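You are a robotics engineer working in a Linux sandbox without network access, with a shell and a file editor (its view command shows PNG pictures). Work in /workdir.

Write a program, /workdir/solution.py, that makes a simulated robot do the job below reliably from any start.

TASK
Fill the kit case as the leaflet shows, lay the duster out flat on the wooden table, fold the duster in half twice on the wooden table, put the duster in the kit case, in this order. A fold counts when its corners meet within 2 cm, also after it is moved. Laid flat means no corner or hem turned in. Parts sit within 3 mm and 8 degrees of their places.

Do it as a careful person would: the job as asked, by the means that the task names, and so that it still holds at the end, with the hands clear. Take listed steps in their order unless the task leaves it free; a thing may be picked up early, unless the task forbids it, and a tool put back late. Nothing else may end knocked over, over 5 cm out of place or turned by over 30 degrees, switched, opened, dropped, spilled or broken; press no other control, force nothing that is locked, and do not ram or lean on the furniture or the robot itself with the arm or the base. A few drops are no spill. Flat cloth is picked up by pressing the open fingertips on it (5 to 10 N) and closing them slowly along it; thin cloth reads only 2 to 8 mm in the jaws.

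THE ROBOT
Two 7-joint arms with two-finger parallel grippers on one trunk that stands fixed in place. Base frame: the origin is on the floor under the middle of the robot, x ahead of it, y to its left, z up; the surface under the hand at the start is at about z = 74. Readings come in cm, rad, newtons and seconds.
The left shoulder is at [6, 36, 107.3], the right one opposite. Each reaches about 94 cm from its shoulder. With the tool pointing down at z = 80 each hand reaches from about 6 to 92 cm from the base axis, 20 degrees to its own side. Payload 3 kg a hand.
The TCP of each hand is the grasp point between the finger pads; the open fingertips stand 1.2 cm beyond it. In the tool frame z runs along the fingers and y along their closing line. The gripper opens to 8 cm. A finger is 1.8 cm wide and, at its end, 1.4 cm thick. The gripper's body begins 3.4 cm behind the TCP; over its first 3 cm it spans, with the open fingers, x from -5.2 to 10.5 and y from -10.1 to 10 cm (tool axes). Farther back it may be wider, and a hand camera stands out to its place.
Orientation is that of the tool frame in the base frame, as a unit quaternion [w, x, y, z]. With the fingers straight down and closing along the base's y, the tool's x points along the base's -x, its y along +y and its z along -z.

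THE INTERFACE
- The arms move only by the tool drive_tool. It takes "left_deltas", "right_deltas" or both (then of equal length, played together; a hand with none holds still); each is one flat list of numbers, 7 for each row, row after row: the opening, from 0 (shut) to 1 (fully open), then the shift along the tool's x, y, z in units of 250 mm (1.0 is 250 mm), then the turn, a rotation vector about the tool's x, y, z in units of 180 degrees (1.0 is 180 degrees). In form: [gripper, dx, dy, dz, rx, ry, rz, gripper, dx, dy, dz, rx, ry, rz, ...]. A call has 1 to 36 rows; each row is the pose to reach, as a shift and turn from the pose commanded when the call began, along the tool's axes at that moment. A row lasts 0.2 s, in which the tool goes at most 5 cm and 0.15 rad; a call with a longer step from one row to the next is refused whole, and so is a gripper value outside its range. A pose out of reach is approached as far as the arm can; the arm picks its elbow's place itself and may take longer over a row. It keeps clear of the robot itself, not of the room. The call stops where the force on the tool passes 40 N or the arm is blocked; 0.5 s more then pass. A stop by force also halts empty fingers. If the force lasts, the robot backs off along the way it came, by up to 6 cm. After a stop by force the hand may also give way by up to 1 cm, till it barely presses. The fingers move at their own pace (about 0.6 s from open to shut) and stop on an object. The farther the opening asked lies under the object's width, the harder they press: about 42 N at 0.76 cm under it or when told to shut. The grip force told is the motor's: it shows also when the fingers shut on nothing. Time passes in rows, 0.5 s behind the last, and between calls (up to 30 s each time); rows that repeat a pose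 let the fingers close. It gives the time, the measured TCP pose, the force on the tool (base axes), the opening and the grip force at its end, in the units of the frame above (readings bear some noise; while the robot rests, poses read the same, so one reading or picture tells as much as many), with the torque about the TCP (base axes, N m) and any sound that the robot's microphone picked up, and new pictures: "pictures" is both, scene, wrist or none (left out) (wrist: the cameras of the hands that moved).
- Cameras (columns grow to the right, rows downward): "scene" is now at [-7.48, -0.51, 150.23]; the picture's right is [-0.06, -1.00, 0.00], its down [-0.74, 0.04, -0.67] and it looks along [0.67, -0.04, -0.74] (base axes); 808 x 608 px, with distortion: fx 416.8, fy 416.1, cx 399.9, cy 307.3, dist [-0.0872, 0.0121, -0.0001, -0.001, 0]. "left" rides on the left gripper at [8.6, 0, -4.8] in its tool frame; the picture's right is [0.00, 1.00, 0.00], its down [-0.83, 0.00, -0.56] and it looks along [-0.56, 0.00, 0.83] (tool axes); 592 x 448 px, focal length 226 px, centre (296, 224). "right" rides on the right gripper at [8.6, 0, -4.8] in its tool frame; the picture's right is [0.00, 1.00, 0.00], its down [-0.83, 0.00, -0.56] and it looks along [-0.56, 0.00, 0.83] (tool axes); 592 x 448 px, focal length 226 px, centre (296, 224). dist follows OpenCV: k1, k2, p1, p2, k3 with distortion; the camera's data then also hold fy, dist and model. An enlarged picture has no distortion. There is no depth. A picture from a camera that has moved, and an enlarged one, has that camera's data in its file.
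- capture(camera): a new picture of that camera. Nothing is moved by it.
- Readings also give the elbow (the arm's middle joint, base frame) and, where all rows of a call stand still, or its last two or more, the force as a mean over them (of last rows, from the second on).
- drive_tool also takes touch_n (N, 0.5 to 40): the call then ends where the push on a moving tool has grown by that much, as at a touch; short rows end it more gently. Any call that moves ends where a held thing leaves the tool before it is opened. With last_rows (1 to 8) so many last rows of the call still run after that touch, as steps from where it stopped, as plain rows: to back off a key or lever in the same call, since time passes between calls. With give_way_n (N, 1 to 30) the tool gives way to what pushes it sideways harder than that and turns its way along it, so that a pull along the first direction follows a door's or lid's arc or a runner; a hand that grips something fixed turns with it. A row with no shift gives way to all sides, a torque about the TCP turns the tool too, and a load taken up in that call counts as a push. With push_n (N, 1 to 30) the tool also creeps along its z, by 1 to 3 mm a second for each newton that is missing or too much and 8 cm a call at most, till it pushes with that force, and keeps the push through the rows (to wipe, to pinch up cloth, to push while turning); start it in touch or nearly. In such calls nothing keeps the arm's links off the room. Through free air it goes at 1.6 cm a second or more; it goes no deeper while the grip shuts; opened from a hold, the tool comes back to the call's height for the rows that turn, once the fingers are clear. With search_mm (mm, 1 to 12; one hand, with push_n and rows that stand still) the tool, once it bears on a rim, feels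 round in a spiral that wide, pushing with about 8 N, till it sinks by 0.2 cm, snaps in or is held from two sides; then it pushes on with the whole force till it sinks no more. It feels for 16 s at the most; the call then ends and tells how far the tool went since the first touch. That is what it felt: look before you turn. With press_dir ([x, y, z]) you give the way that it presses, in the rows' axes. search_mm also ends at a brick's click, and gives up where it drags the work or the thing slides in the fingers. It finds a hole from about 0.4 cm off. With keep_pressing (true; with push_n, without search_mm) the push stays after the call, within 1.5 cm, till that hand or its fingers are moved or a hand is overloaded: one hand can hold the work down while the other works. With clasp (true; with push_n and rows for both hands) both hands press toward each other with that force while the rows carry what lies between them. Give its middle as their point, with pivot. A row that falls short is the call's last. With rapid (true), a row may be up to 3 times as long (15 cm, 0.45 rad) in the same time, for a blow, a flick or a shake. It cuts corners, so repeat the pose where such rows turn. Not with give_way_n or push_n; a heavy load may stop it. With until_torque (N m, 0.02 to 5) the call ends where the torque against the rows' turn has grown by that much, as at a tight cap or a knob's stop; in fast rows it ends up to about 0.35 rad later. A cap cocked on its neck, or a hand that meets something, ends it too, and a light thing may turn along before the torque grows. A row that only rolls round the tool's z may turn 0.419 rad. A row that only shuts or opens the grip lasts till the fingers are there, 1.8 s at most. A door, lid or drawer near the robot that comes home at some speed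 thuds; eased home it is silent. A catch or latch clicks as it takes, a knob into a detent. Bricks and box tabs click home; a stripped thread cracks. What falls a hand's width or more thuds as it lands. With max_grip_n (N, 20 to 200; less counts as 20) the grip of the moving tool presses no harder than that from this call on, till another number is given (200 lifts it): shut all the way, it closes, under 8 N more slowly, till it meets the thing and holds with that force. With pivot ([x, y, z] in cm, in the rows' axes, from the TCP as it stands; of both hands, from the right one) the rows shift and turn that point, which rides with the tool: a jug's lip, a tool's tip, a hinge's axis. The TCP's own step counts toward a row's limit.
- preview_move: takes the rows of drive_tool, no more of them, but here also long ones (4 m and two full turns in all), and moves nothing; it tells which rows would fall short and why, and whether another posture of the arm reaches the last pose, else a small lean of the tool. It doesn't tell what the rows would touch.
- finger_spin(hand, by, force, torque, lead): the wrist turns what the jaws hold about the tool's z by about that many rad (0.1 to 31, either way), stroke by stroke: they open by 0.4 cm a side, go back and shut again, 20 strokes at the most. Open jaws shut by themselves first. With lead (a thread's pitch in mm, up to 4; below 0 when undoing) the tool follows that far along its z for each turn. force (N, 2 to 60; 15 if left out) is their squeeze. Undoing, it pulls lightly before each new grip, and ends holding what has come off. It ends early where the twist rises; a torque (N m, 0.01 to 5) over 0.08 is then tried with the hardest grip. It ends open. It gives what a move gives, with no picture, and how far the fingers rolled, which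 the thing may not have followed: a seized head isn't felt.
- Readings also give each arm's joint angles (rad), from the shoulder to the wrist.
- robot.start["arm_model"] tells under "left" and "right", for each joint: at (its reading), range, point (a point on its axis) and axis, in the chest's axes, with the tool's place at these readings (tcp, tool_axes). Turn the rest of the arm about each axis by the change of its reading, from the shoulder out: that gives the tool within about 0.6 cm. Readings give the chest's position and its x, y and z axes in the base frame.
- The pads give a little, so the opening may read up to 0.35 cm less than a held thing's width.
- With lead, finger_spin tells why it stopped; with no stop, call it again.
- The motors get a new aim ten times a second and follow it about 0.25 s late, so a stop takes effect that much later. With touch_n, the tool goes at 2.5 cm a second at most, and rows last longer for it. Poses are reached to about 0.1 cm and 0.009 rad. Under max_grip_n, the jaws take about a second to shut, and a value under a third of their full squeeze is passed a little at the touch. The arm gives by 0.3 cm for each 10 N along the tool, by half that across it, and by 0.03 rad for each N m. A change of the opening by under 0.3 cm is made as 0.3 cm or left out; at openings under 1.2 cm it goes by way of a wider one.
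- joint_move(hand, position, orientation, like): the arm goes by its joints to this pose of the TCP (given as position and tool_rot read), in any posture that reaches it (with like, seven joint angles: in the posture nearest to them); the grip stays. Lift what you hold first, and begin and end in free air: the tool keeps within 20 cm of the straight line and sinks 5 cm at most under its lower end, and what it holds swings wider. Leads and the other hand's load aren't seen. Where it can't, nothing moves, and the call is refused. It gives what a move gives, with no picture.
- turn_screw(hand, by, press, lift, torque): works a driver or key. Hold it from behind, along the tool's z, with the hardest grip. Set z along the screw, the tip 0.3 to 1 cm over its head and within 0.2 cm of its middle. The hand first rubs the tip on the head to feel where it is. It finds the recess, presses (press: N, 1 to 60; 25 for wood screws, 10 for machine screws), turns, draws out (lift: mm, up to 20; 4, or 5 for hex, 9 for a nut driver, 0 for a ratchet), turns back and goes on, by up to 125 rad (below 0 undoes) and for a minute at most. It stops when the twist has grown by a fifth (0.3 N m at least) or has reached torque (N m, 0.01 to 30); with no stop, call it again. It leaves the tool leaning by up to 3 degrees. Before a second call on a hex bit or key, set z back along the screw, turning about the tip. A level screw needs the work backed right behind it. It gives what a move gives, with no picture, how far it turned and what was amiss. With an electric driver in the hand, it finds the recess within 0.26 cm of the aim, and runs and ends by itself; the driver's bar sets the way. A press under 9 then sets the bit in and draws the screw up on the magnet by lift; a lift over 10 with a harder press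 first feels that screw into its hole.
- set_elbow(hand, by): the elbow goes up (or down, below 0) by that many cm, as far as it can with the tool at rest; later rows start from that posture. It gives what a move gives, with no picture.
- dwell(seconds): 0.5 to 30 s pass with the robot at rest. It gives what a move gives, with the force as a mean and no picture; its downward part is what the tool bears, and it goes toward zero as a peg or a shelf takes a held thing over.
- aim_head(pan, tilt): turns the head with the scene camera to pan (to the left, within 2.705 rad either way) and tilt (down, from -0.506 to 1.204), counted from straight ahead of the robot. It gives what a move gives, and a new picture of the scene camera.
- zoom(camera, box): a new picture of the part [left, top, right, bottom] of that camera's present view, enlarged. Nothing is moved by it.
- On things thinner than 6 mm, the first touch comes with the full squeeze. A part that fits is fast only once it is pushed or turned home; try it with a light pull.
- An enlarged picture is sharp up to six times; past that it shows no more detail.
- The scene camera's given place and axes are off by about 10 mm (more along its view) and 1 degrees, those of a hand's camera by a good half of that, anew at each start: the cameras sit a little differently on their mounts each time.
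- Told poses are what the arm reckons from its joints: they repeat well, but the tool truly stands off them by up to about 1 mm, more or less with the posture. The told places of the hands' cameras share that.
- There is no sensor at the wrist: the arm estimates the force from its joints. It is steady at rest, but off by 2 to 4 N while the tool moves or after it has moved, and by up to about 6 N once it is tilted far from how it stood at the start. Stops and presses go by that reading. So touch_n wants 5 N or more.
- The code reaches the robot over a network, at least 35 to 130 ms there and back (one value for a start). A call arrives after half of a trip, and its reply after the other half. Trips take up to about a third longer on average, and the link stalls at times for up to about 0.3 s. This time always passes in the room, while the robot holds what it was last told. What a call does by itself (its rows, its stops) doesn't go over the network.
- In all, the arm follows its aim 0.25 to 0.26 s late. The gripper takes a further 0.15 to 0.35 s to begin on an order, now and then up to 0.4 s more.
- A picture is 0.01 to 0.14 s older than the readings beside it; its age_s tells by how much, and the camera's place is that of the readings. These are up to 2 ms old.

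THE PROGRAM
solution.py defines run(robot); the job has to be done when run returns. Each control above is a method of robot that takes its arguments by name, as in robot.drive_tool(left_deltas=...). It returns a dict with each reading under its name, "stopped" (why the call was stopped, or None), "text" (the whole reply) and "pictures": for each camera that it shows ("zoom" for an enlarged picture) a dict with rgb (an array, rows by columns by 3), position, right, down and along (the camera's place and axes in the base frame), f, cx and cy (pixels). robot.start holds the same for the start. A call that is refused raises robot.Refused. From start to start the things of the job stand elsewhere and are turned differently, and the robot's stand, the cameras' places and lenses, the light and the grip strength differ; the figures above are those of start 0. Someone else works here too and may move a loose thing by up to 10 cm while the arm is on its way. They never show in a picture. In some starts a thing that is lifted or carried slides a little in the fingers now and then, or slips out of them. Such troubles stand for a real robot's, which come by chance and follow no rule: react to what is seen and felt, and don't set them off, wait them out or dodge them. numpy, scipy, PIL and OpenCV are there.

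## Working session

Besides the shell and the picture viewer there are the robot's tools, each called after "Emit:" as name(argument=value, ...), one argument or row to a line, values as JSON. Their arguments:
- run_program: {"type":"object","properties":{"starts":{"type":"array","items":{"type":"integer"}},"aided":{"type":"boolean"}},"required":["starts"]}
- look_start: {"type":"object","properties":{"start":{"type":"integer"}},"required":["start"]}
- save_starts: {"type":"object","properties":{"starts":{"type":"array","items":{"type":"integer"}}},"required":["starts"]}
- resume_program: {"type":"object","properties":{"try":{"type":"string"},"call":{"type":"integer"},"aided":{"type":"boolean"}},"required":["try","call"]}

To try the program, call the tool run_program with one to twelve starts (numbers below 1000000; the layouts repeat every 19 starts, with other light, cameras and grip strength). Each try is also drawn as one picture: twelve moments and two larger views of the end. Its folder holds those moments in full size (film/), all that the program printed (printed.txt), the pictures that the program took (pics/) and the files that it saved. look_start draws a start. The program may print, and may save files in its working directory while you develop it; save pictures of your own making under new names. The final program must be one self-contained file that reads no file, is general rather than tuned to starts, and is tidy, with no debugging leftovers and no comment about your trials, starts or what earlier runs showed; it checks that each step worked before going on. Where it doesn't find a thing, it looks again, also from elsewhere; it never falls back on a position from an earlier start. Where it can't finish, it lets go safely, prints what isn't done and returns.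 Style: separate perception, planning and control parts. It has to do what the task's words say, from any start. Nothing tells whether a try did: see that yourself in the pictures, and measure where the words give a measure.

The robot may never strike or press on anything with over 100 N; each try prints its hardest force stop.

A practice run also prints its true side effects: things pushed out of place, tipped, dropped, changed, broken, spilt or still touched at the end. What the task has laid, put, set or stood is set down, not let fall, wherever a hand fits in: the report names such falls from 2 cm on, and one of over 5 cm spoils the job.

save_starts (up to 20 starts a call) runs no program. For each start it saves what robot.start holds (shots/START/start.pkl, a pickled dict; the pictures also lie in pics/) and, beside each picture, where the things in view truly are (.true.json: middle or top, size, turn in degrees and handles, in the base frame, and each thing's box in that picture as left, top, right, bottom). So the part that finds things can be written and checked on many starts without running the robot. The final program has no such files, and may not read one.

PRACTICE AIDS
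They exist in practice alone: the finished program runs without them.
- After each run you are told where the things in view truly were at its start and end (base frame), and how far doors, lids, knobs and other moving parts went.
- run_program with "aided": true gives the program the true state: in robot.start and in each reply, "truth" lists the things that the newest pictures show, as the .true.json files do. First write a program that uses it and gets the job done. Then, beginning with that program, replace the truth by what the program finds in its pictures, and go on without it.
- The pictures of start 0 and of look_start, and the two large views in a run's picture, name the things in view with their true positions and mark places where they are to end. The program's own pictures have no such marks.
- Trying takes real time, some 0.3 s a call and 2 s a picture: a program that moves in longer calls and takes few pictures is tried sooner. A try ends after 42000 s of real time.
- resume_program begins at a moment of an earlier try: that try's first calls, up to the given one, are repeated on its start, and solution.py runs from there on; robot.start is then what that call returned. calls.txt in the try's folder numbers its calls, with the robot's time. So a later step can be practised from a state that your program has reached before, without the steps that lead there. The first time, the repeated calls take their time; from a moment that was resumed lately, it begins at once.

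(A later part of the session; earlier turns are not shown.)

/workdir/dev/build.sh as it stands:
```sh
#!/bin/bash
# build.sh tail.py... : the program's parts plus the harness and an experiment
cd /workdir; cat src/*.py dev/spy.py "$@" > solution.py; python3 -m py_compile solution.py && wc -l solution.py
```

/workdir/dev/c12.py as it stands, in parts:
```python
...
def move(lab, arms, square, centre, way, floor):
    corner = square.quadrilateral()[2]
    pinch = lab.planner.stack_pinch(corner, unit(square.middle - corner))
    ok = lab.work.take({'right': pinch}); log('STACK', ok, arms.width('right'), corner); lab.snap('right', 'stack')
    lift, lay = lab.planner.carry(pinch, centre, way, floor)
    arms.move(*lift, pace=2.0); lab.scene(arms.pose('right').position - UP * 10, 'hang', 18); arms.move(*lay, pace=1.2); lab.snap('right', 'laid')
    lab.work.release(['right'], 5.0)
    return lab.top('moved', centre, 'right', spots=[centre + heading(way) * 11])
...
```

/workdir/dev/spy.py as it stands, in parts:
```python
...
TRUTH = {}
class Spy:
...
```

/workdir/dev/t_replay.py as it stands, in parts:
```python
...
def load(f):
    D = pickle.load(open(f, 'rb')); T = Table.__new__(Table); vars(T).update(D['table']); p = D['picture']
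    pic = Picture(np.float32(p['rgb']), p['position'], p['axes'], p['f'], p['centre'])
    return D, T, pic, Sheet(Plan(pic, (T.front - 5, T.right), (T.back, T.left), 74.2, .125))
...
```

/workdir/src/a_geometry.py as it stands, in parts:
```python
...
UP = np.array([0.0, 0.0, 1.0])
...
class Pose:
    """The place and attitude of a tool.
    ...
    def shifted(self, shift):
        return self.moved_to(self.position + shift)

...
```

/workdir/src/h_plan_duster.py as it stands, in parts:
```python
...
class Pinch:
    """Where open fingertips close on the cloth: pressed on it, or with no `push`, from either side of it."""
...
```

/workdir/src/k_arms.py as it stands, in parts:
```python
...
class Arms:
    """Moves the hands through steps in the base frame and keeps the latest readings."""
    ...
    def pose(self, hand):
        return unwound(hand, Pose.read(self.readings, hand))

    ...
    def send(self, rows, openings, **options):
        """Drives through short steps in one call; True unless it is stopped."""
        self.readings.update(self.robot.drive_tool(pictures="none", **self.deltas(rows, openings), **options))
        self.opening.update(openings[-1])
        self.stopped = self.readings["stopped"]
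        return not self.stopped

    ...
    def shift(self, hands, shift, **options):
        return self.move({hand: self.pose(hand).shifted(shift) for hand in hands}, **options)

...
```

```bash
cd /workdir && cat > dev/s1.py <<'EOF'
import re
def run(robot):
    robot = Spy(robot); arms = Arms(robot); rng = np.random.default_rng(int(robot.start['pictures']['scene']['rgb'][::37, ::41].astype(int).sum()))
    F = TRUTH['wooden table_top']['top'][0] - 35
    variants = dict(A=(0.75, 7, 0, {}), B=(0.3, 7, 0, {}), C=(0.75, 4, 0, {}), D=(0.75, 7, 0, dict(give_way_n=4)), E=(0.75, 7, 20, {}), F=(0.3, 5, 0, {}), G=(5, 7, 0, {}))
    arms.move({'left': Pose((max(F + 4, 32), 16, 95), -45)}, opening=5)
    out = []
    for rep in range(2):
        for name in rng.permutation(list(variants)):
            step, push, pitch, opt = variants[name]
            p = Pinch((max(F + 4, 32), 14 + 4 * rng.random()), -45 + 10 * rng.normal(), pitch, 5.0).pose
            arms.move({'left': p.shifted(UP * 2)}, opening=5); arms.move({'left': p.shifted(UP * 0.35)}, pace=1.3)
            now = arms.pose('left'); ops = [5.0] * 4 + list(np.arange(5 - step, 1.2, -step)) + [0, 0]
            rows = [{'left': now.shifted(now.axes[:, 1] * 0.03 * (k % 2))} for k in range(len(ops))]
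            t = robot.time
            try: arms.send(rows, [{'left': o} for o in ops], push_n=push, press_dir=(-UP @ now.axes).tolist(), max_grip_n=30, **opt)
            except robot.Refused: out.append(name + 'ref'); continue
            m = re.search(r'row (\d+).* at (\d+) N', arms.stopped or '')
            out.append(f"{name}:{m[2] + '@' + m[1] if m else '-'}({robot.time - t:.0f})")
            arms.shift(['left'], UP * 1.5)
    print(' '.join(sorted(out)))
EOF
dev/build.sh dev/s1.py
```

```text
1599 solution.py
```

Emit:
run_program(
  starts=[2,4,5,15,17,0],
  aided=true,
)

```text
start 2: the program ran to its end; ended at 85 s after 57 calls; force stops 10, the hardest at 64 N; side effects: none; picture: runs/048_start2/film.png
truly, at the start (base frame, cm): contact fluid bottle middle [45.0, -57.0, 78.3], turned -132.0 degrees; swab tube middle [70.4, -60.9, 78.3], turned -67.0 degrees; polish tin middle [76.8, -51.9, 76.8], turned -117.0 degrees; dust brush middle [58.1, -61.4, 77.8], turned -55.0 degrees; cleaning cartridge middle [45.8, -64.0, 77.3], turned -150.0 degrees; duster middle [53.9, 13.9, 76.3], its own corners [[52.9, 7.3, 74.1], [42.3, 11.8, 74.1], [56.3, 11.0, 80.0], [65.8, 10.7, 74.1]], 21% lying open; wooden table top [65.0, -11.5, 74.0], turned 90.0 degrees; kit case top [45.7, -39.0, 74.4], turned 90.0 degrees; leaflet middle [78.6, -15.1, 87.3], turned -84.0 degrees; kit case middle [50.0, -39.0, 76.0], turned -90.0 degrees
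truly, at the end (base frame, cm): contact fluid bottle middle [45.0, -57.0, 78.3], turned -132.0 degrees; swab tube middle [70.4, -60.9, 78.3], turned -67.0 degrees; polish tin middle [76.8, -51.9, 76.8], turned -117.0 degrees; dust brush middle [58.1, -61.4, 77.8], turned -55.0 degrees; cleaning cartridge middle [45.8, -64.0, 77.3], turned -150.0 degrees; duster middle [53.9, 13.9, 76.3], its own corners [[52.9, 7.3, 74.1], [42.3, 11.8, 74.1], [56.3, 11.0, 80.0], [65.8, 10.7, 74.1]], 21% lying open; wooden table top [65.0, -11.5, 74.0], turned 90.0 degrees; kit case top [45.7, -39.0, 74.4], turned 90.0 degrees; kit case middle [50.0, -39.0, 76.0], turned -90.0 degrees; grey supply plug middle [51.0, 55.9, 74.6], turned -180.0 degrees
A:40@4(1) A:53@9(3) B:40@4(1) B:40@4(1) C:-(3) C:40@5(1) D:62@5(2) D:64@10(4) E:-(3) E:-(3) F:41@17(4) F:62@17(4) G:-(2) G:40@4(1)

start 4: the program ran to its end; ended at 90 s after 57 calls; force stops 10, the hardest at 55 N; side effects: none; picture: runs/048_start4/film.png
truly, at the start (base frame, cm): contact fluid bottle middle [46.1, -61.3, 78.3], turned -86.0 degrees; swab tube middle [65.8, -58.1, 78.3], turned 113.0 degrees; polish tin middle [38.8, -61.4, 76.8], turned 128.0 degrees; dust brush middle [46.2, -54.9, 77.8], turned -90.0 degrees; cleaning cartridge middle [74.5, -60.2, 77.3], turned 81.0 degrees; duster middle [58.6, 15.0, 75.9], its own corners [[55.3, 8.7, 74.1], [46.8, 16.4, 74.7], [61.1, 11.7, 78.4], [67.6, 7.0, 74.5]], 22% lying open; wooden table top [65.0, -11.5, 74.0], turned 90.0 degrees; kit case top [45.7, -39.0, 74.4], turned 90.0 degrees; leaflet middle [77.6, -9.7, 87.3], turned -90.0 degrees; kit case middle [50.0, -39.0, 76.0], turned -90.0 degrees
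truly, at the end (base frame, cm): contact fluid bottle middle [46.1, -61.3, 78.3], turned -86.0 degrees; swab tube middle [65.8, -58.1, 78.3], turned 113.0 degrees; polish tin middle [38.8, -61.4, 76.8], turned 128.0 degrees; dust brush middle [46.2, -54.9, 77.8], turned -90.0 degrees; cleaning cartridge middle [74.5, -60.2, 77.3], turned 81.0 degrees; duster middle [58.6, 15.0, 75.9], its own corners [[55.3, 8.7, 74.1], [46.8, 16.4, 74.7], [61.1, 11.7, 78.4], [67.6, 7.0, 74.5]], 22% lying open; wooden table top [65.0, -11.5, 74.0], turned 90.0 degrees; kit case top [45.7, -39.0, 74.4], turned 90.0 degrees; kit case middle [50.0, -39.0, 76.0], turned -90.0 degrees; grey supply plug middle [51.0, 55.9, 74.6], turned -180.0 degrees
A:40@4(1) A:47@11(3) B:48@16(4) B:50@12(3) C:-(3) C:40@5(1) D:40@4(1) D:52@9(3) E:-(3) E:-(4) F:-(5) F:55@17(4) G:40@4(1) G:51@5(2)

start 5: the program ran to its end; ended at 94 s after 57 calls; force stops 9, the hardest at 86 N; side effects: none; picture: runs/048_start5/film.png
truly, at the start (base frame, cm): contact fluid bottle middle [42.9, -75.0, 78.3], turned 29.0 degrees; swab tube middle [37.5, -67.2, 78.3], turned -101.0 degrees; polish tin middle [79.7, -67.6, 76.8], turned -94.0 degrees; dust brush middle [48.9, -69.4, 77.8], turned -101.0 degrees; cleaning cartridge middle [69.4, -71.5, 77.3], turned -70.0 degrees; duster middle [59.5, 15.6, 76.4], its own corners [[56.2, 10.4, 74.1], [48.2, 18.0, 74.1], [62.5, 12.9, 80.1], [63.0, 8.5, 74.1]], 20% lying open; wooden table top [65.0, -21.5, 74.0], turned 90.0 degrees; kit case top [45.7, -49.0, 74.4], turned 90.0 degrees
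truly, at the end (base frame, cm): contact fluid bottle middle [42.9, -75.0, 78.3], turned 29.0 degrees; swab tube middle [37.5, -67.2, 78.3], turned -101.0 degrees; polish tin middle [79.7, -67.6, 76.8], turned -94.0 degrees; dust brush middle [48.9, -69.4, 77.8], turned -101.0 degrees; cleaning cartridge middle [69.4, -71.5, 77.3], turned -70.0 degrees; duster middle [59.5, 15.6, 76.4], its own corners [[56.2, 10.4, 74.1], [48.2, 18.0, 74.1], [62.5, 12.9, 80.1], [63.0, 8.5, 74.1]], 20% lying open; wooden table top [65.0, -21.5, 74.0], turned 90.0 degrees; kit case top [45.7, -49.0, 74.4], turned 90.0 degrees; grey supply plug middle [51.0, 45.9, 74.6], turned -180.0 degrees; red phono plug middle [46.0, 59.0, 74.6], turned -180.0 degrees; white phono plug middle [56.0, 55.0, 74.6], turned -180.0 degrees
A:40@5(2) A:60@8(3) B:-(5) B:46@6(2) C:-(3) C:-(4) D:44@10(3) D:86@10(3) E:-(4) E:40@11(3) F:-(4) F:49@14(4) G:40@4(1) G:50@5(2)

start 15: the program ran to its end; ended at 90 s after 57 calls; force stops 11, the hardest at 72 N; side effects: none; picture: runs/048_start15/film.png
truly, at the start (base frame, cm): contact fluid bottle middle [69.9, -41.8, 78.3], turned 125.0 degrees; swab tube middle [64.2, -39.6, 78.3], turned 54.0 degrees; polish tin middle [51.5, -57.0, 76.8], turned -15.0 degrees; dust brush middle [43.1, -51.0, 77.8], turned -65.0 degrees; cleaning cartridge middle [33.4, -51.1, 77.3], turned -24.0 degrees; duster middle [54.4, 27.2, 76.1], its own corners [[51.0, 23.1, 74.1], [42.4, 29.6, 74.1], [59.0, 24.9, 78.6], [62.6, 19.3, 74.1]], 23% lying open; wooden table top [60.0, -6.5, 74.0], turned 90.0 degrees; kit case top [40.7, -34.0, 74.4], turned 90.0 degrees; leaflet middle [75.6, -5.7, 87.3], turned -80.0 degrees; kit case middle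 [45.0, -34.0, 76.0], turned -90.0 degrees
truly, at the end (base frame, cm): contact fluid bottle middle [69.9, -41.8, 78.3], turned 125.0 degrees; swab tube middle [64.2, -39.6, 78.3], turned 54.0 degrees; polish tin middle [51.5, -57.0, 76.8], turned -15.0 degrees; dust brush middle [43.1, -51.0, 77.8], turned -65.0 degrees; cleaning cartridge middle [33.4, -51.1, 77.3], turned -24.0 degrees; duster middle [54.4, 27.2, 76.1], its own corners [[51.0, 23.1, 74.1], [42.4, 29.6, 74.1], [59.0, 24.9, 78.6], [62.6, 19.3, 74.1]], 23% lying open; wooden table top [60.0, -6.5, 74.0], turned 90.0 degrees; kit case top [40.7, -34.0, 74.4], turned 90.0 degrees; kit case middle [45.0, -34.0, 76.0], turned -90.0 degrees
A:54@6(2) A:57@9(2) B:40@4(1) B:72@13(3) C:-(3) C:46@11(3) D:44@6(2) D:60@5(2) E:-(3) E:-(4) F:40@5(2) F:44@11(3) G:40@4(1) G:56@5(2)

start 17: the program ran to its end; ended at 85 s after 57 calls; force stops 11, the hardest at 64 N; side effects: none; picture: runs/048_start17/film.png
truly, at the start (base frame, cm): contact fluid bottle middle [73.6, -58.9, 78.3], turned -154.0 degrees; swab tube middle [33.0, -59.4, 78.3], turned 47.0 degrees; polish tin middle [33.5, -68.2, 76.8], turned 140.0 degrees; dust brush middle [49.1, -58.5, 77.8], turned -70.0 degrees; cleaning cartridge middle [65.1, -61.2, 77.3], turned -3.0 degrees; duster middle [48.2, 10.9, 76.3], its own corners [[45.2, 5.5, 74.1], [37.6, 14.9, 74.1], [50.2, 7.6, 79.2], [53.1, 1.0, 74.5]], 20% lying open; wooden table top [60.0, -16.5, 74.0], turned 90.0 degrees; kit case top [40.7, -44.0, 74.4], turned 90.0 degrees; kit case middle [45.0, -44.0, 76.0], turned -90.0 degrees; leaflet middle [78.8, -23.6, 87.3], turned -99.0 degrees
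truly, at the end (base frame, cm): contact fluid bottle middle [73.6, -58.9, 78.3], turned -154.0 degrees; swab tube middle [33.0, -59.4, 78.3], turned 47.0 degrees; polish tin middle [33.5, -68.2, 76.8], turned 140.0 degrees; dust brush middle [49.1, -58.5, 77.8], turned -70.0 degrees; cleaning cartridge middle [65.1, -61.2, 77.3], turned -3.0 degrees; duster middle [48.2, 10.9, 76.3], its own corners [[45.2, 5.5, 74.1], [37.6, 14.9, 74.1], [50.2, 7.6, 79.2], [53.1, 1.0, 74.5]], 20% lying open; wooden table top [60.0, -16.5, 74.0], turned 90.0 degrees; kit case top [40.7, -44.0, 74.4], turned 90.0 degrees; kit case middle [45.0, -44.0, 76.0], turned -90.0 degrees; grey supply plug middle [46.0, 50.9, 74.6], turned -180.0 degrees
A:40@4(1) A:58@8(2) B:40@6(2) B:49@15(4) C:-(3) C:47@11(4) D:61@8(2) D:64@8(2) E:-(3) E:40@4(1) F:40@6(2) F:47@7(2) G:-(3) G:-(3)

start 0: the program ran to its end; ended at 94 s after 57 calls; force stops 6, the hardest at 51 N; side effects: none; picture: runs/048_start0/film.png
truly, at the start (base frame, cm): contact fluid bottle middle [50.6, -56.9, 78.3], turned -3.0 degrees; swab tube middle [69.2, -50.6, 78.3], turned 2.0 degrees; polish tin middle [42.2, -56.1, 76.8], turned 97.0 degrees; dust brush middle [64.4, -53.1, 77.8], turned -86.0 degrees; cleaning cartridge middle [83.7, -44.5, 77.3], turned -151.0 degrees; duster middle [63.3, 26.4, 76.1], its own corners [[58.1, 19.7, 74.2], [51.3, 28.1, 74.8], [67.1, 22.5, 79.4], [64.8, 20.5, 74.1]], 21% lying open; wooden table top [70.0, -6.5, 74.0], turned 90.0 degrees; kit case top [50.7, -34.0, 74.4], turned 90.0 degrees; leaflet middle [87.5, -15.6, 87.3], turned -93.0 degrees; kit case middle [55.0, -34.0, 76.0], turned -90.0 degrees
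truly, at the end (base frame, cm): contact fluid bottle middle [50.6, -56.9, 78.3], turned -3.0 degrees; swab tube middle [69.2, -50.6, 78.3], turned 2.0 degrees; polish tin middle [42.2, -56.1, 76.8], turned 97.0 degrees; dust brush middle [64.4, -53.1, 77.8], turned -86.0 degrees; cleaning cartridge middle [83.7, -44.5, 77.3], turned -151.0 degrees; duster middle [63.3, 26.4, 76.1], its own corners [[58.1, 19.7, 74.2], [51.3, 28.1, 74.8], [67.1, 22.5, 79.4], [64.8, 20.5, 74.1]], 21% lying open; wooden table top [70.0, -6.5, 74.0], turned 90.0 degrees; kit case top [50.7, -34.0, 74.4], turned 90.0 degrees; kit case middle [55.0, -34.0, 76.0], turned -90.0 degrees
A:-(3) A:40@7(2) B:-(5) B:40@4(1) C:-(3) C:40@8(3) D:-(3) D:40@7(3) E:-(3) E:-(3) F:-(5) F:51@17(4) G:-(3) G:40@5(2)
```

```bash
cd /workdir && for s in 1 4 5 7 13 15; do echo == $s; grep -B4 -h "^CARRYFAIL" runs/047_start$s/log.txt | head -0; awk '/^PINCH/{n=0; buf=""} {buf=buf "\n" $0} /^CARRYFAIL/{print buf}' runs/047_start$s/log.txt | grep -v set_elbow | cut -c1-215 | awk '/^PINCH/{c=0} c++<4'; done
```

```text
== 1

PINCH drag 0.0 {'left': 0.37} [(5.0, 7.0, [310, 0, 0])]
   #212 t=443.2 r15  l [ 54.82  -8.3  102.77] a=[-50  -1   0] F=[ 0 -1  0] w=0.33 e=20  left hand out of reach, approached as far as the arm can: row 9 (row 9: joint 1 at its end (1 is at the shoulder); short by 1.8
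   #214 t=448.3 r18  l [47.27  4.96 78.31] a=[-50   0   0] F=[-2  0  2] w=0.33 e=27 
   #215 t=450.5 r3  l [47.29  4.97 78.34] a=[-50   0   0] F=[-2 -1  1] w=7.07 e=27 
PINCH drag 0.0 {'left': 0.41} [(5.0, 7.0, [213, 0, 0])]
   #234 t=478.8 r19  l [ 48.7  -10.46 116.41] a=[-71  -4   0] F=[0 0 0] w=0.41 e=15  left hand out of reach, approached as far as the arm can: row 17 (row 17: joint 1 at its end (1 is at the shoulder); short by 3.1 
   #236 t=484.1 r19  l [47.05  5.05 78.39] a=[-50   0   0] F=[0 0 1] w=0.41 e=21 
   #237 t=486.0 r3  l [47.05  5.06 78.4 ] a=[-50   0   0] F=[0 0 1] w=6.99 e=21 
== 4

PINCH toward 0.0 {'left': 0.87, 'right': 0.17} [(5.0, 7.0, [-60, 0, 0]), (5.0, 7.0, [44, 0, 0])]
   #93 t=169.8 r16  l [ 54.69   9.53 109.62] a=[-58   0   0] F=[-2 -5 -2] w=0.87 e=0 | r [ 54.55  -9.34 109.74] a=[46  0  0] F=[-2  3 -2] w=0.17 e=0 
   #94 t=170.9 r15 {'touch_n': 6} l [ 54.67   9.85 109.66] a=[-58   0   0] F=[ 0 -1  1] w=0.0 e=0 | r [ 54.56  -9.63 109.8 ] a=[46  0  0] F=[ 1 -2 -1] w=0.17 e=0 STOP in row 3 (left hand): the force on the tool chan
   #95 t=178.9 r33  l [34.67  9.5  75.73] a=[-58   0   0] F=[ 3 -1  0] w=0.0 e=1 | r [34.74 -9.61 75.57] a=[46  0  0] F=[ 0 -2 -1] w=0.17 e=-2 
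== 5

PINCH drag 0.0 {'left': 0.32} [(5.0, 7.0, [228, 0, 0])]
   #232 t=500.3 r17  l [ 42.68 -11.93 111.14] a=[-81   0   0] F=[-2  0 -1] w=0.32 e=16  left hand out of reach, approached as far as the arm can: row 13 (row 13: joint 1 at its end (1 is at the shoulder); short by 1
   #234 t=505.6 r19  l [42.05  4.92 78.37] a=[-50   0   0] F=[-2 -2  1] w=0.32 e=21 
   #235 t=507.6 r3  l [42.08  4.96 78.38] a=[-50   0   0] F=[-2 -2  1] w=7.03 e=21 
== 7

PINCH away 0.0 {'left': 0.29, 'right': 0.29} [(5.0, 7.0, [46, 0, 0]), (5.0, 7.0, [312, -12, 0])]
   #112 t=227.3 r16  l [ 53.14  18.83 109.65] a=[46  0  0] F=[ 1 -2  0] w=0.26 e=-1 | r [ 53.14 -10.72 109.66] a=[-48 -12   0] F=[ 1  2 -1] w=0.2 e=0 
   #113 t=228.7 r14 {'touch_n': 6} l [ 53.17  19.66 109.71] a=[46  0  0] F=[0 0 0] w=0.26 e=-1 | r [ 53.12 -11.69 109.66] a=[-48 -12   0] F=[0 0 0] w=0.0 e=0 STOP in row 4 (left hand): the force on the tool changed 
   #114 t=236.6 r36  l [80.36 19.14 75.83] a=[46  0  0] F=[ 0 -1  0] w=0.26 e=1 | r [ 80.45 -11.44  76.21] a=[-48  -2   6] F=[-1  0  0] w=0.0 e=0 
== 13

PINCH away 0.0 {'left': 0.36, 'right': 0.29} [(5.0, 7.0, [-127, 0, 0]), (5.0, 7.0, [132, 0, 0])]
   #113 t=228.3 r16  l [ 38.25   8.83 109.69] a=[-140    0    0] F=[ 2 -3  0] w=0.36 e=-6 | r [ 38.12  -8.78 109.63] a=[118   0  -1] F=[ 0  3 -1] w=0.29 e=6 
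   #114 t=229.5 r14 {'touch_n': 6} l [ 38.32   9.12 109.64] a=[-140    0    0] F=[ 0 -4  1] w=0.36 e=-6 | r [ 38.15  -9.22 109.65] a=[118   0   0] F=[0 1 0] w=0.29 e=6 STOP in row 3 (left hand): the force on the too
   #115 t=232.2 r36  l [ 27.58   9.54 109.41] a=[-176   20    5] F=[-6 -5  0] w=0.32 e=-13 | r [ 28.64  -9.84 109.64] a=[166  16  -6] F=[3 3 1] w=0.36 e=10 STOP in row 10 (right hand): the force on the tool passed i
== 15

PINCH away 0.0 {'left': 0.22, 'right': 0.38} [(5.0, 7.0, [-22, 0, 0]), (5.0, 7.0, [21, 0, 0])]
   #79 t=135.1 r20  l [27.13  9.05 88.08] a=[-21   0   0] F=[ 0 -1 -1] w=0.22 e=-5 | r [43.76  5.98 90.04] a=[20  0  0] F=[-2 -1  0] w=0.38 e=-9  left hand out of reach, approached as far as the arm can: row 5 (row 
   #81 t=141.4 r24  l [37.02 13.4  76.93] a=[-101    0    1] F=[0 0 1] w=0.22 e=1 | r [37.1  -3.45 76.97] a=[-59   0   0] F=[0 0 0] w=0.38 e=-3 
   #82 t=143.5 r3  l [37.04 13.41 76.88] a=[-101    0    0] F=[0 0 0] w=7.02 e=1 | r [37.12 -3.5  76.94] a=[-59   0   0] F=[0 0 0] w=6.97 e=-3 
PINCH toward 3.0 {'left': 0.3} [(5.0, 7.0, [-40, 0, 0])]
   #256 t=516.5 r16  l [ 49.2   14.66 109.7 ] a=[-44   0   0] F=[ 2 -6  0] w=0.3 e=6 | r [ 49.3  -14.84 109.64] a=[51  0  0] F=[0 5 0] w=0.3 e=-2 
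   #257 t=517.7 r15 {'touch_n': 6} l [ 49.28  14.93 109.79] a=[-44   0   0] F=[ 0 -1  0] w=0.0 e=6 | r [ 49.26 -15.14 109.7 ] a=[51  0  0] F=[-1 -2  1] w=0.3 e=-2 STOP in row 3 (left hand): the force on the tool cha
   #258 t=524.9 r33  l [29.08 14.91 75.64] a=[-44   0   0] F=[1 0 1] w=0.0 e=-4 | r [ 29.37 -14.91  75.65] a=[51  0  0] F=[0 0 1] w=0.3 e=1 
```

```bash
cd /workdir && python3 -c "
import pickle,numpy as np
s=pickle.load(open('shots/0/start.pkl','rb'))
for h in ('left','right'):
    m=s['arm_model'][h]
    print(h,[ (j['at'],j['range'],j['point'],j['axis']) for j in m['joints']] if isinstance(m,dict) and 'joints' in m else m)
"; grep -n "#20[3-9] \|#21[0-2] " runs/047_start1/log.txt | cut -c1-330
```

```text
left {'at': [0.46914, 0.52011, 0.074, 1.47236, -0.04102, 1.15139, 0.54978], 'range': [[-2.86234, 2.86234], [-1.72788, 1.72788], [-2.86234, 2.86234], [0.10472, 3.03687], [-2.86234, 2.86234], [-0.57596, 3.12414], [-3.64774, 2.07694]], 'point': [[6.0, 36.0, 0.0], [6.0, 36.0, 0.0], [20.01, 28.9, 27.42], [26.1, 25.13, 23.33], [59.03, 5.33, 15.19], [59.03, 5.33, 15.19], [66.53, 0.74, 4.48]], 'axis': [[0.0, 0.0, -1.0], [0.4521, 0.892, 0.0], [-0.4433, 0.2247, -0.8678], [0.5081, 0.8605, -0.0368], [-0.7784, 0.4771, 0.408], [0.5228, 0.8525, 0.0006], [0.0005, -0.001, 1.0]], 'slides': [False, False, False, False, False, False, False], 'tcp': [66.52, 0.75, -5.52], 'tool_axes': [[-1.0, 0.0003, 0.0005], [0.0003, 1.0, 0.001], [-0.0005, 0.001, -1.0]]}
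right {'at': [-0.08116, -0.51522, 0.00122, 2.5494, 0.00035, 1.10811, -0.08186], 'range': [[-2.86234, 2.86234], [-1.72788, 1.72788], [-2.86234, 2.86234], [0.10472, 3.03687], [-2.86234, 2.86234], [-0.57596, 3.12414], [-3.64774, 2.07694]], 'point': [[6.0, -36.0, 0.0], [6.0, -36.0, 0.0], [-9.52, -34.74, 27.5], [-2.36, -35.31, 31.56], [35.55, -38.36, 21.78], [35.55, -38.36, 21.78], [44.32, -39.06, 11.07]], 'axis': [[0.0, 0.0, 1.0], [0.081, 0.9967, 0.0], [-0.4911, 0.0399, 0.8702], [0.0799, 0.9968, -0.0006], [0.8916, -0.0718, -0.447], [0.0801, 0.9968, -0.0003], [-0.0007, -0.0002, -1.0]], 'slides': [False, False, False, False, False, False, False], 'tcp': [44.31, -39.07, 1.07], 'tool_axes': [[-1.0, -0.0017, 0.0007], [-0.0017, 1.0, -0.0002], [-0.0007, -0.0002, -1.0]]}
174:   #204 t=426.7 r5  r [ 27.95 -56.88 114.01] a=[0 0 0] F=[ 2  0 -2] w=7.99 e=-15 
175:   #206 t=429.1 r9  l [56.36 -4.45 84.04] a=[-50   0   0] F=[-2  0  0] w=4.96 e=20 
176:   #207 t=430.0 set_elbow left 20 
177:   #208 t=431.1 r2  l [56.49 -4.21 78.36] a=[-50   0   0] F=[-1 -1  1] w=4.96 e=21 
178:   #209 t=432.1 r2  l [56.49 -4.3  75.97] a=[-50   0   0] F=[-1 -1  1] w=4.96 e=21 
179:   #210 t=439.9 r11 {'push_n': 7.0, 'press_dir': [-0.0007456189886970443, -0.006278791537524304, 0.9999800102147802], 'max_grip_n': 30} l [56.56 -4.36 75.45] a=[-51   0   1] F=[ 1 -1  7] w=0.37 e=21 
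180:   #211 t=440.7 r1  l [56.52 -4.34 75.77] a=[-51   0   0] F=[-1 -1  1] w=0.37 e=21 
182:   #212 t=443.2 r15  l [ 54.82  -8.3  102.77] a=[-50  -1   0] F=[ 0 -1  0] w=0.33 e=20  left hand out of reach, approached as far as the arm can: row 9 (row 9: joint 1 at its end (1 is at the shoulder); short by 1.8 cm and 0.0 rad)
```

```bash
cd /workdir && sed -n 150,174p runs/047_start1/log.txt | cut -c1-200; for s in 0 1 2 3 4 5 6 7 13 15 17 18; do echo -n "$s: "; grep -B1 "^LOOK" runs/047_start$s/log.txt | grep "#" | sed -E 's/.* l \[.* e=(-?[0-9]+) \| r .* e=(-?[0-9]+).*/\1,\2/' | tr '\n' ' '; echo; done
```

```text
   #178 t=373.0 r2  l [42.37  3.93 78.55] a=[  1 -18   0] F=[0 1 1] w=7.99 e=-6 | r [56.42  4.21 79.66] a=[-179  -18    0] F=[2 0 0] w=6.81 e=4 
   #179 t=374.0 r2  l [42.41  3.94 76.14] a=[  1 -18   0] F=[-1  0  1] w=7.99 e=-6 | r [56.46  4.13 77.18] a=[-180  -18    0] F=[ 2  1 -1] w=6.81 e=4 
   #180 t=383.2 r11 {'push_n': 10.0, 'press_dir': [0.3081191673438221, -0.002390783091406473, 0.951344765514353], 'max_grip_n': 30} l [42.43  3.94 75.69] a=[  1 -18   0] F=[ 0 -2 10] w=0.67 e=-6 
   #181 t=383.9 r1  r [56.5   4.09 76.17] a=[-180  -18    0] F=[ 2  1 -1] w=6.81 e=4 
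   #182 t=392.8 r11 {'push_n': 10.0, 'press_dir': [0.30813023731849287, -0.006652593871937582, 0.951320923687072], 'max_grip_n': 30} r [56.59  4.31 75.56] a=[-179  -17    0] F=[ 3  2 10] w=0.44 e=4 
   #183 t=394.0 r1  l [42.41  4.   75.86] a=[  1 -18   0] F=[ 1  0 -1] w=0.41 e=-6 | r [56.5   4.13 75.61] a=[-180  -18    0] F=[2 0 0] w=0.44 e=4 
PINCH fold2 0.0 {'left': 0.41, 'right': 0.44} [(8.0, 10.0, [1, -18, 0]), (6.8, 10.0, [-179, -18, 0])]
   #184 t=401.8 r36  l [35.98  9.4  91.3 ] a=[-73  -5 -73] F=[-2  0 -1] w=0.41 e=23 | r [35.91 -5.37 91.25] a=[73 -5 73] F=[2 0 0] w=0.41 e=4 
   #185 t=402.6 r1  l [34.71  9.39 91.22] a=[-73  -6 -73] F=[-2  0 -1] w=0.41 e=23 | r [34.75 -5.47 91.24] a=[73 -5 73] F=[0 1 0] w=0.41 e=4 
   #186 t=404.2 set_elbow left 10 
   #187 t=409.8 r25  l [55.26  9.46 76.17] a=[-90 -18   0] F=[-1  0  8] w=0.41 e=18 | r [55.22 -5.48 76.05] a=[ 90 -18   0] F=[2 3 4] w=0.52 e=9 
   #188 t=411.6 r6  l [59.73  9.48 76.  ] a=[-90 -18   0] F=[0 0 1] w=7.96 e=18 | r [59.69 -5.47 75.89] a=[ 90 -18   0] F=[2 0 0] w=7.99 e=9 
   #189 t=413.1 r4  l [60.73  9.51 81.03] a=[-90 -18   0] F=[ 0  1 -1] w=7.96 e=19 | r [60.69 -5.43 80.88] a=[ 90 -18   0] F=[ 1  0 -2] w=7.99 e=9 
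   #190 t=414.4 set_elbow left 12 
   #191 t=415.6 r2  l [60.79  9.54 88.03] a=[-90 -18   0] F=[ 1  0 -1] w=7.96 e=14 | r [60.71 -5.51 88.09] a=[ 90 -18   0] F=[ 2 -1  0] w=7.99 e=8 
   #193 t=416.9 set_elbow left 9 
   #194 t=420.4 r15  l [ 50.25   2.04 115.98] a=[ 0 20  0] F=[-1  0 -1] w=7.96 e=9 | r [ 39.26 -40.12 109.79] a=[0 0 0] F=[ 3  1 -2] w=7.99 e=-15 
LOOK 10 fold2 t 420.4 call 196 area 307 short 10.2 ([[43.7, 10.2, 74.1], [45.0, 14.2, 74.1], [42.5, 13.6, 74.1], [43.1, 10.6, 74.3]], 0.29, 76.5)
FOLDED fold2 [18.1 16.2 16.6 20.3] 307 [4.2 3.6 0.7 2.6 4.1 3.1]
   #198 t=422.2 set_elbow left 7 
   #199 t=423.6 set_elbow right -4 
   #200 t=424.4 r1  l [ 50.2    2.05 115.94] a=[ 0 20  0] F=[-2 -1  0] w=7.96 e=8 | r [ 39.25 -40.05 110.05] a=[0 0 0] F=[ 1  0 -1] w=7.99 e=-4 
LOOK 11 fold2 t 424.4 call 202 area 307 short 10.3 ([[43.7, 10.2, 74.1], [45.0, 14.2, 74.1], [42.5, 13.6, 74.1], [43.1, 10.6, 74.3]], 0.29, 76.5)
FOLDED fold2 [18.1 16.2 16.6 20.3] 307 [4.2 3.6 0.7 2.6 4.1 3.1]
   #204 t=426.7 r5  r [ 27.95 -56.88 114.01] a=[0 0 0] F=[ 2  0 -2] w=7.99 e=-15 
0: 0,6 0,4 2,0 1,3 2,2 1,5 2,5 1,2 -3,1 
1: 0,8 0,7 3,-8 0,-6 0,-6 -1,-8 -1,-7 -1,-8 -2,-13 9,-15 8,-4 8,8 8,8 -1,11 5,0 
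2: -3,11 -2,10 2,12 3,2 -7,9 0,10 -1,14 1,4 0,-4 -1,-2 -1,-3 -1,1 0,2 0,2 
3: 0,2 0,2 3,-3 0,0 1,1 1,1 0,-2 0,-2 0,0 0,0 -4,-3 -5,-3 2,-2 4,-1 6,-1 
4: -2,10 -2,7 2,-1 0,-2 0,-1 -2,12 2,2 -1,9 1,10 1,7 -1,14 1,5 0,-1 0,0 
5: -1,7 -2,12 3,-8 -1,-6 0,-12 0,-4 0,0 0,-3 0,0 0,-6 4,-15 4,-5 3,7 3,11 
6: 0,3 1,3 3,6 2,5 2,3 -1,2 -3,-1 -3,-1 -1,1 -1,0 -1,0 -1,4 -1,-3 -2,-5 -3,-5 
7: 0,2 1,2 2,1 2,0 3,0 2,3 2,4 4,1 4,-1 -1,1 -1,1 0,1 
13: -1,9 -2,9 2,9 -4,13 6,4 0,7 3,0 3,1 1,3 1,3 0,-2 5,-11 
15: -3,11 -6,9 0,2 -1,-14 -5,12 -1,10 1,-3 1,5 -1,9 -3,10 -1,8 2,-6 -2,-14 
17: -3,16 -6,20 -1,1 -1,-7 -1,-18 -1,4 -2,-3 -9,-12 -9,-4 0,5 0,-2 0,-11 0,8 -2,10 
18: 0,2 1,2 2,1 0,-1 0,-4 0,-10 
```

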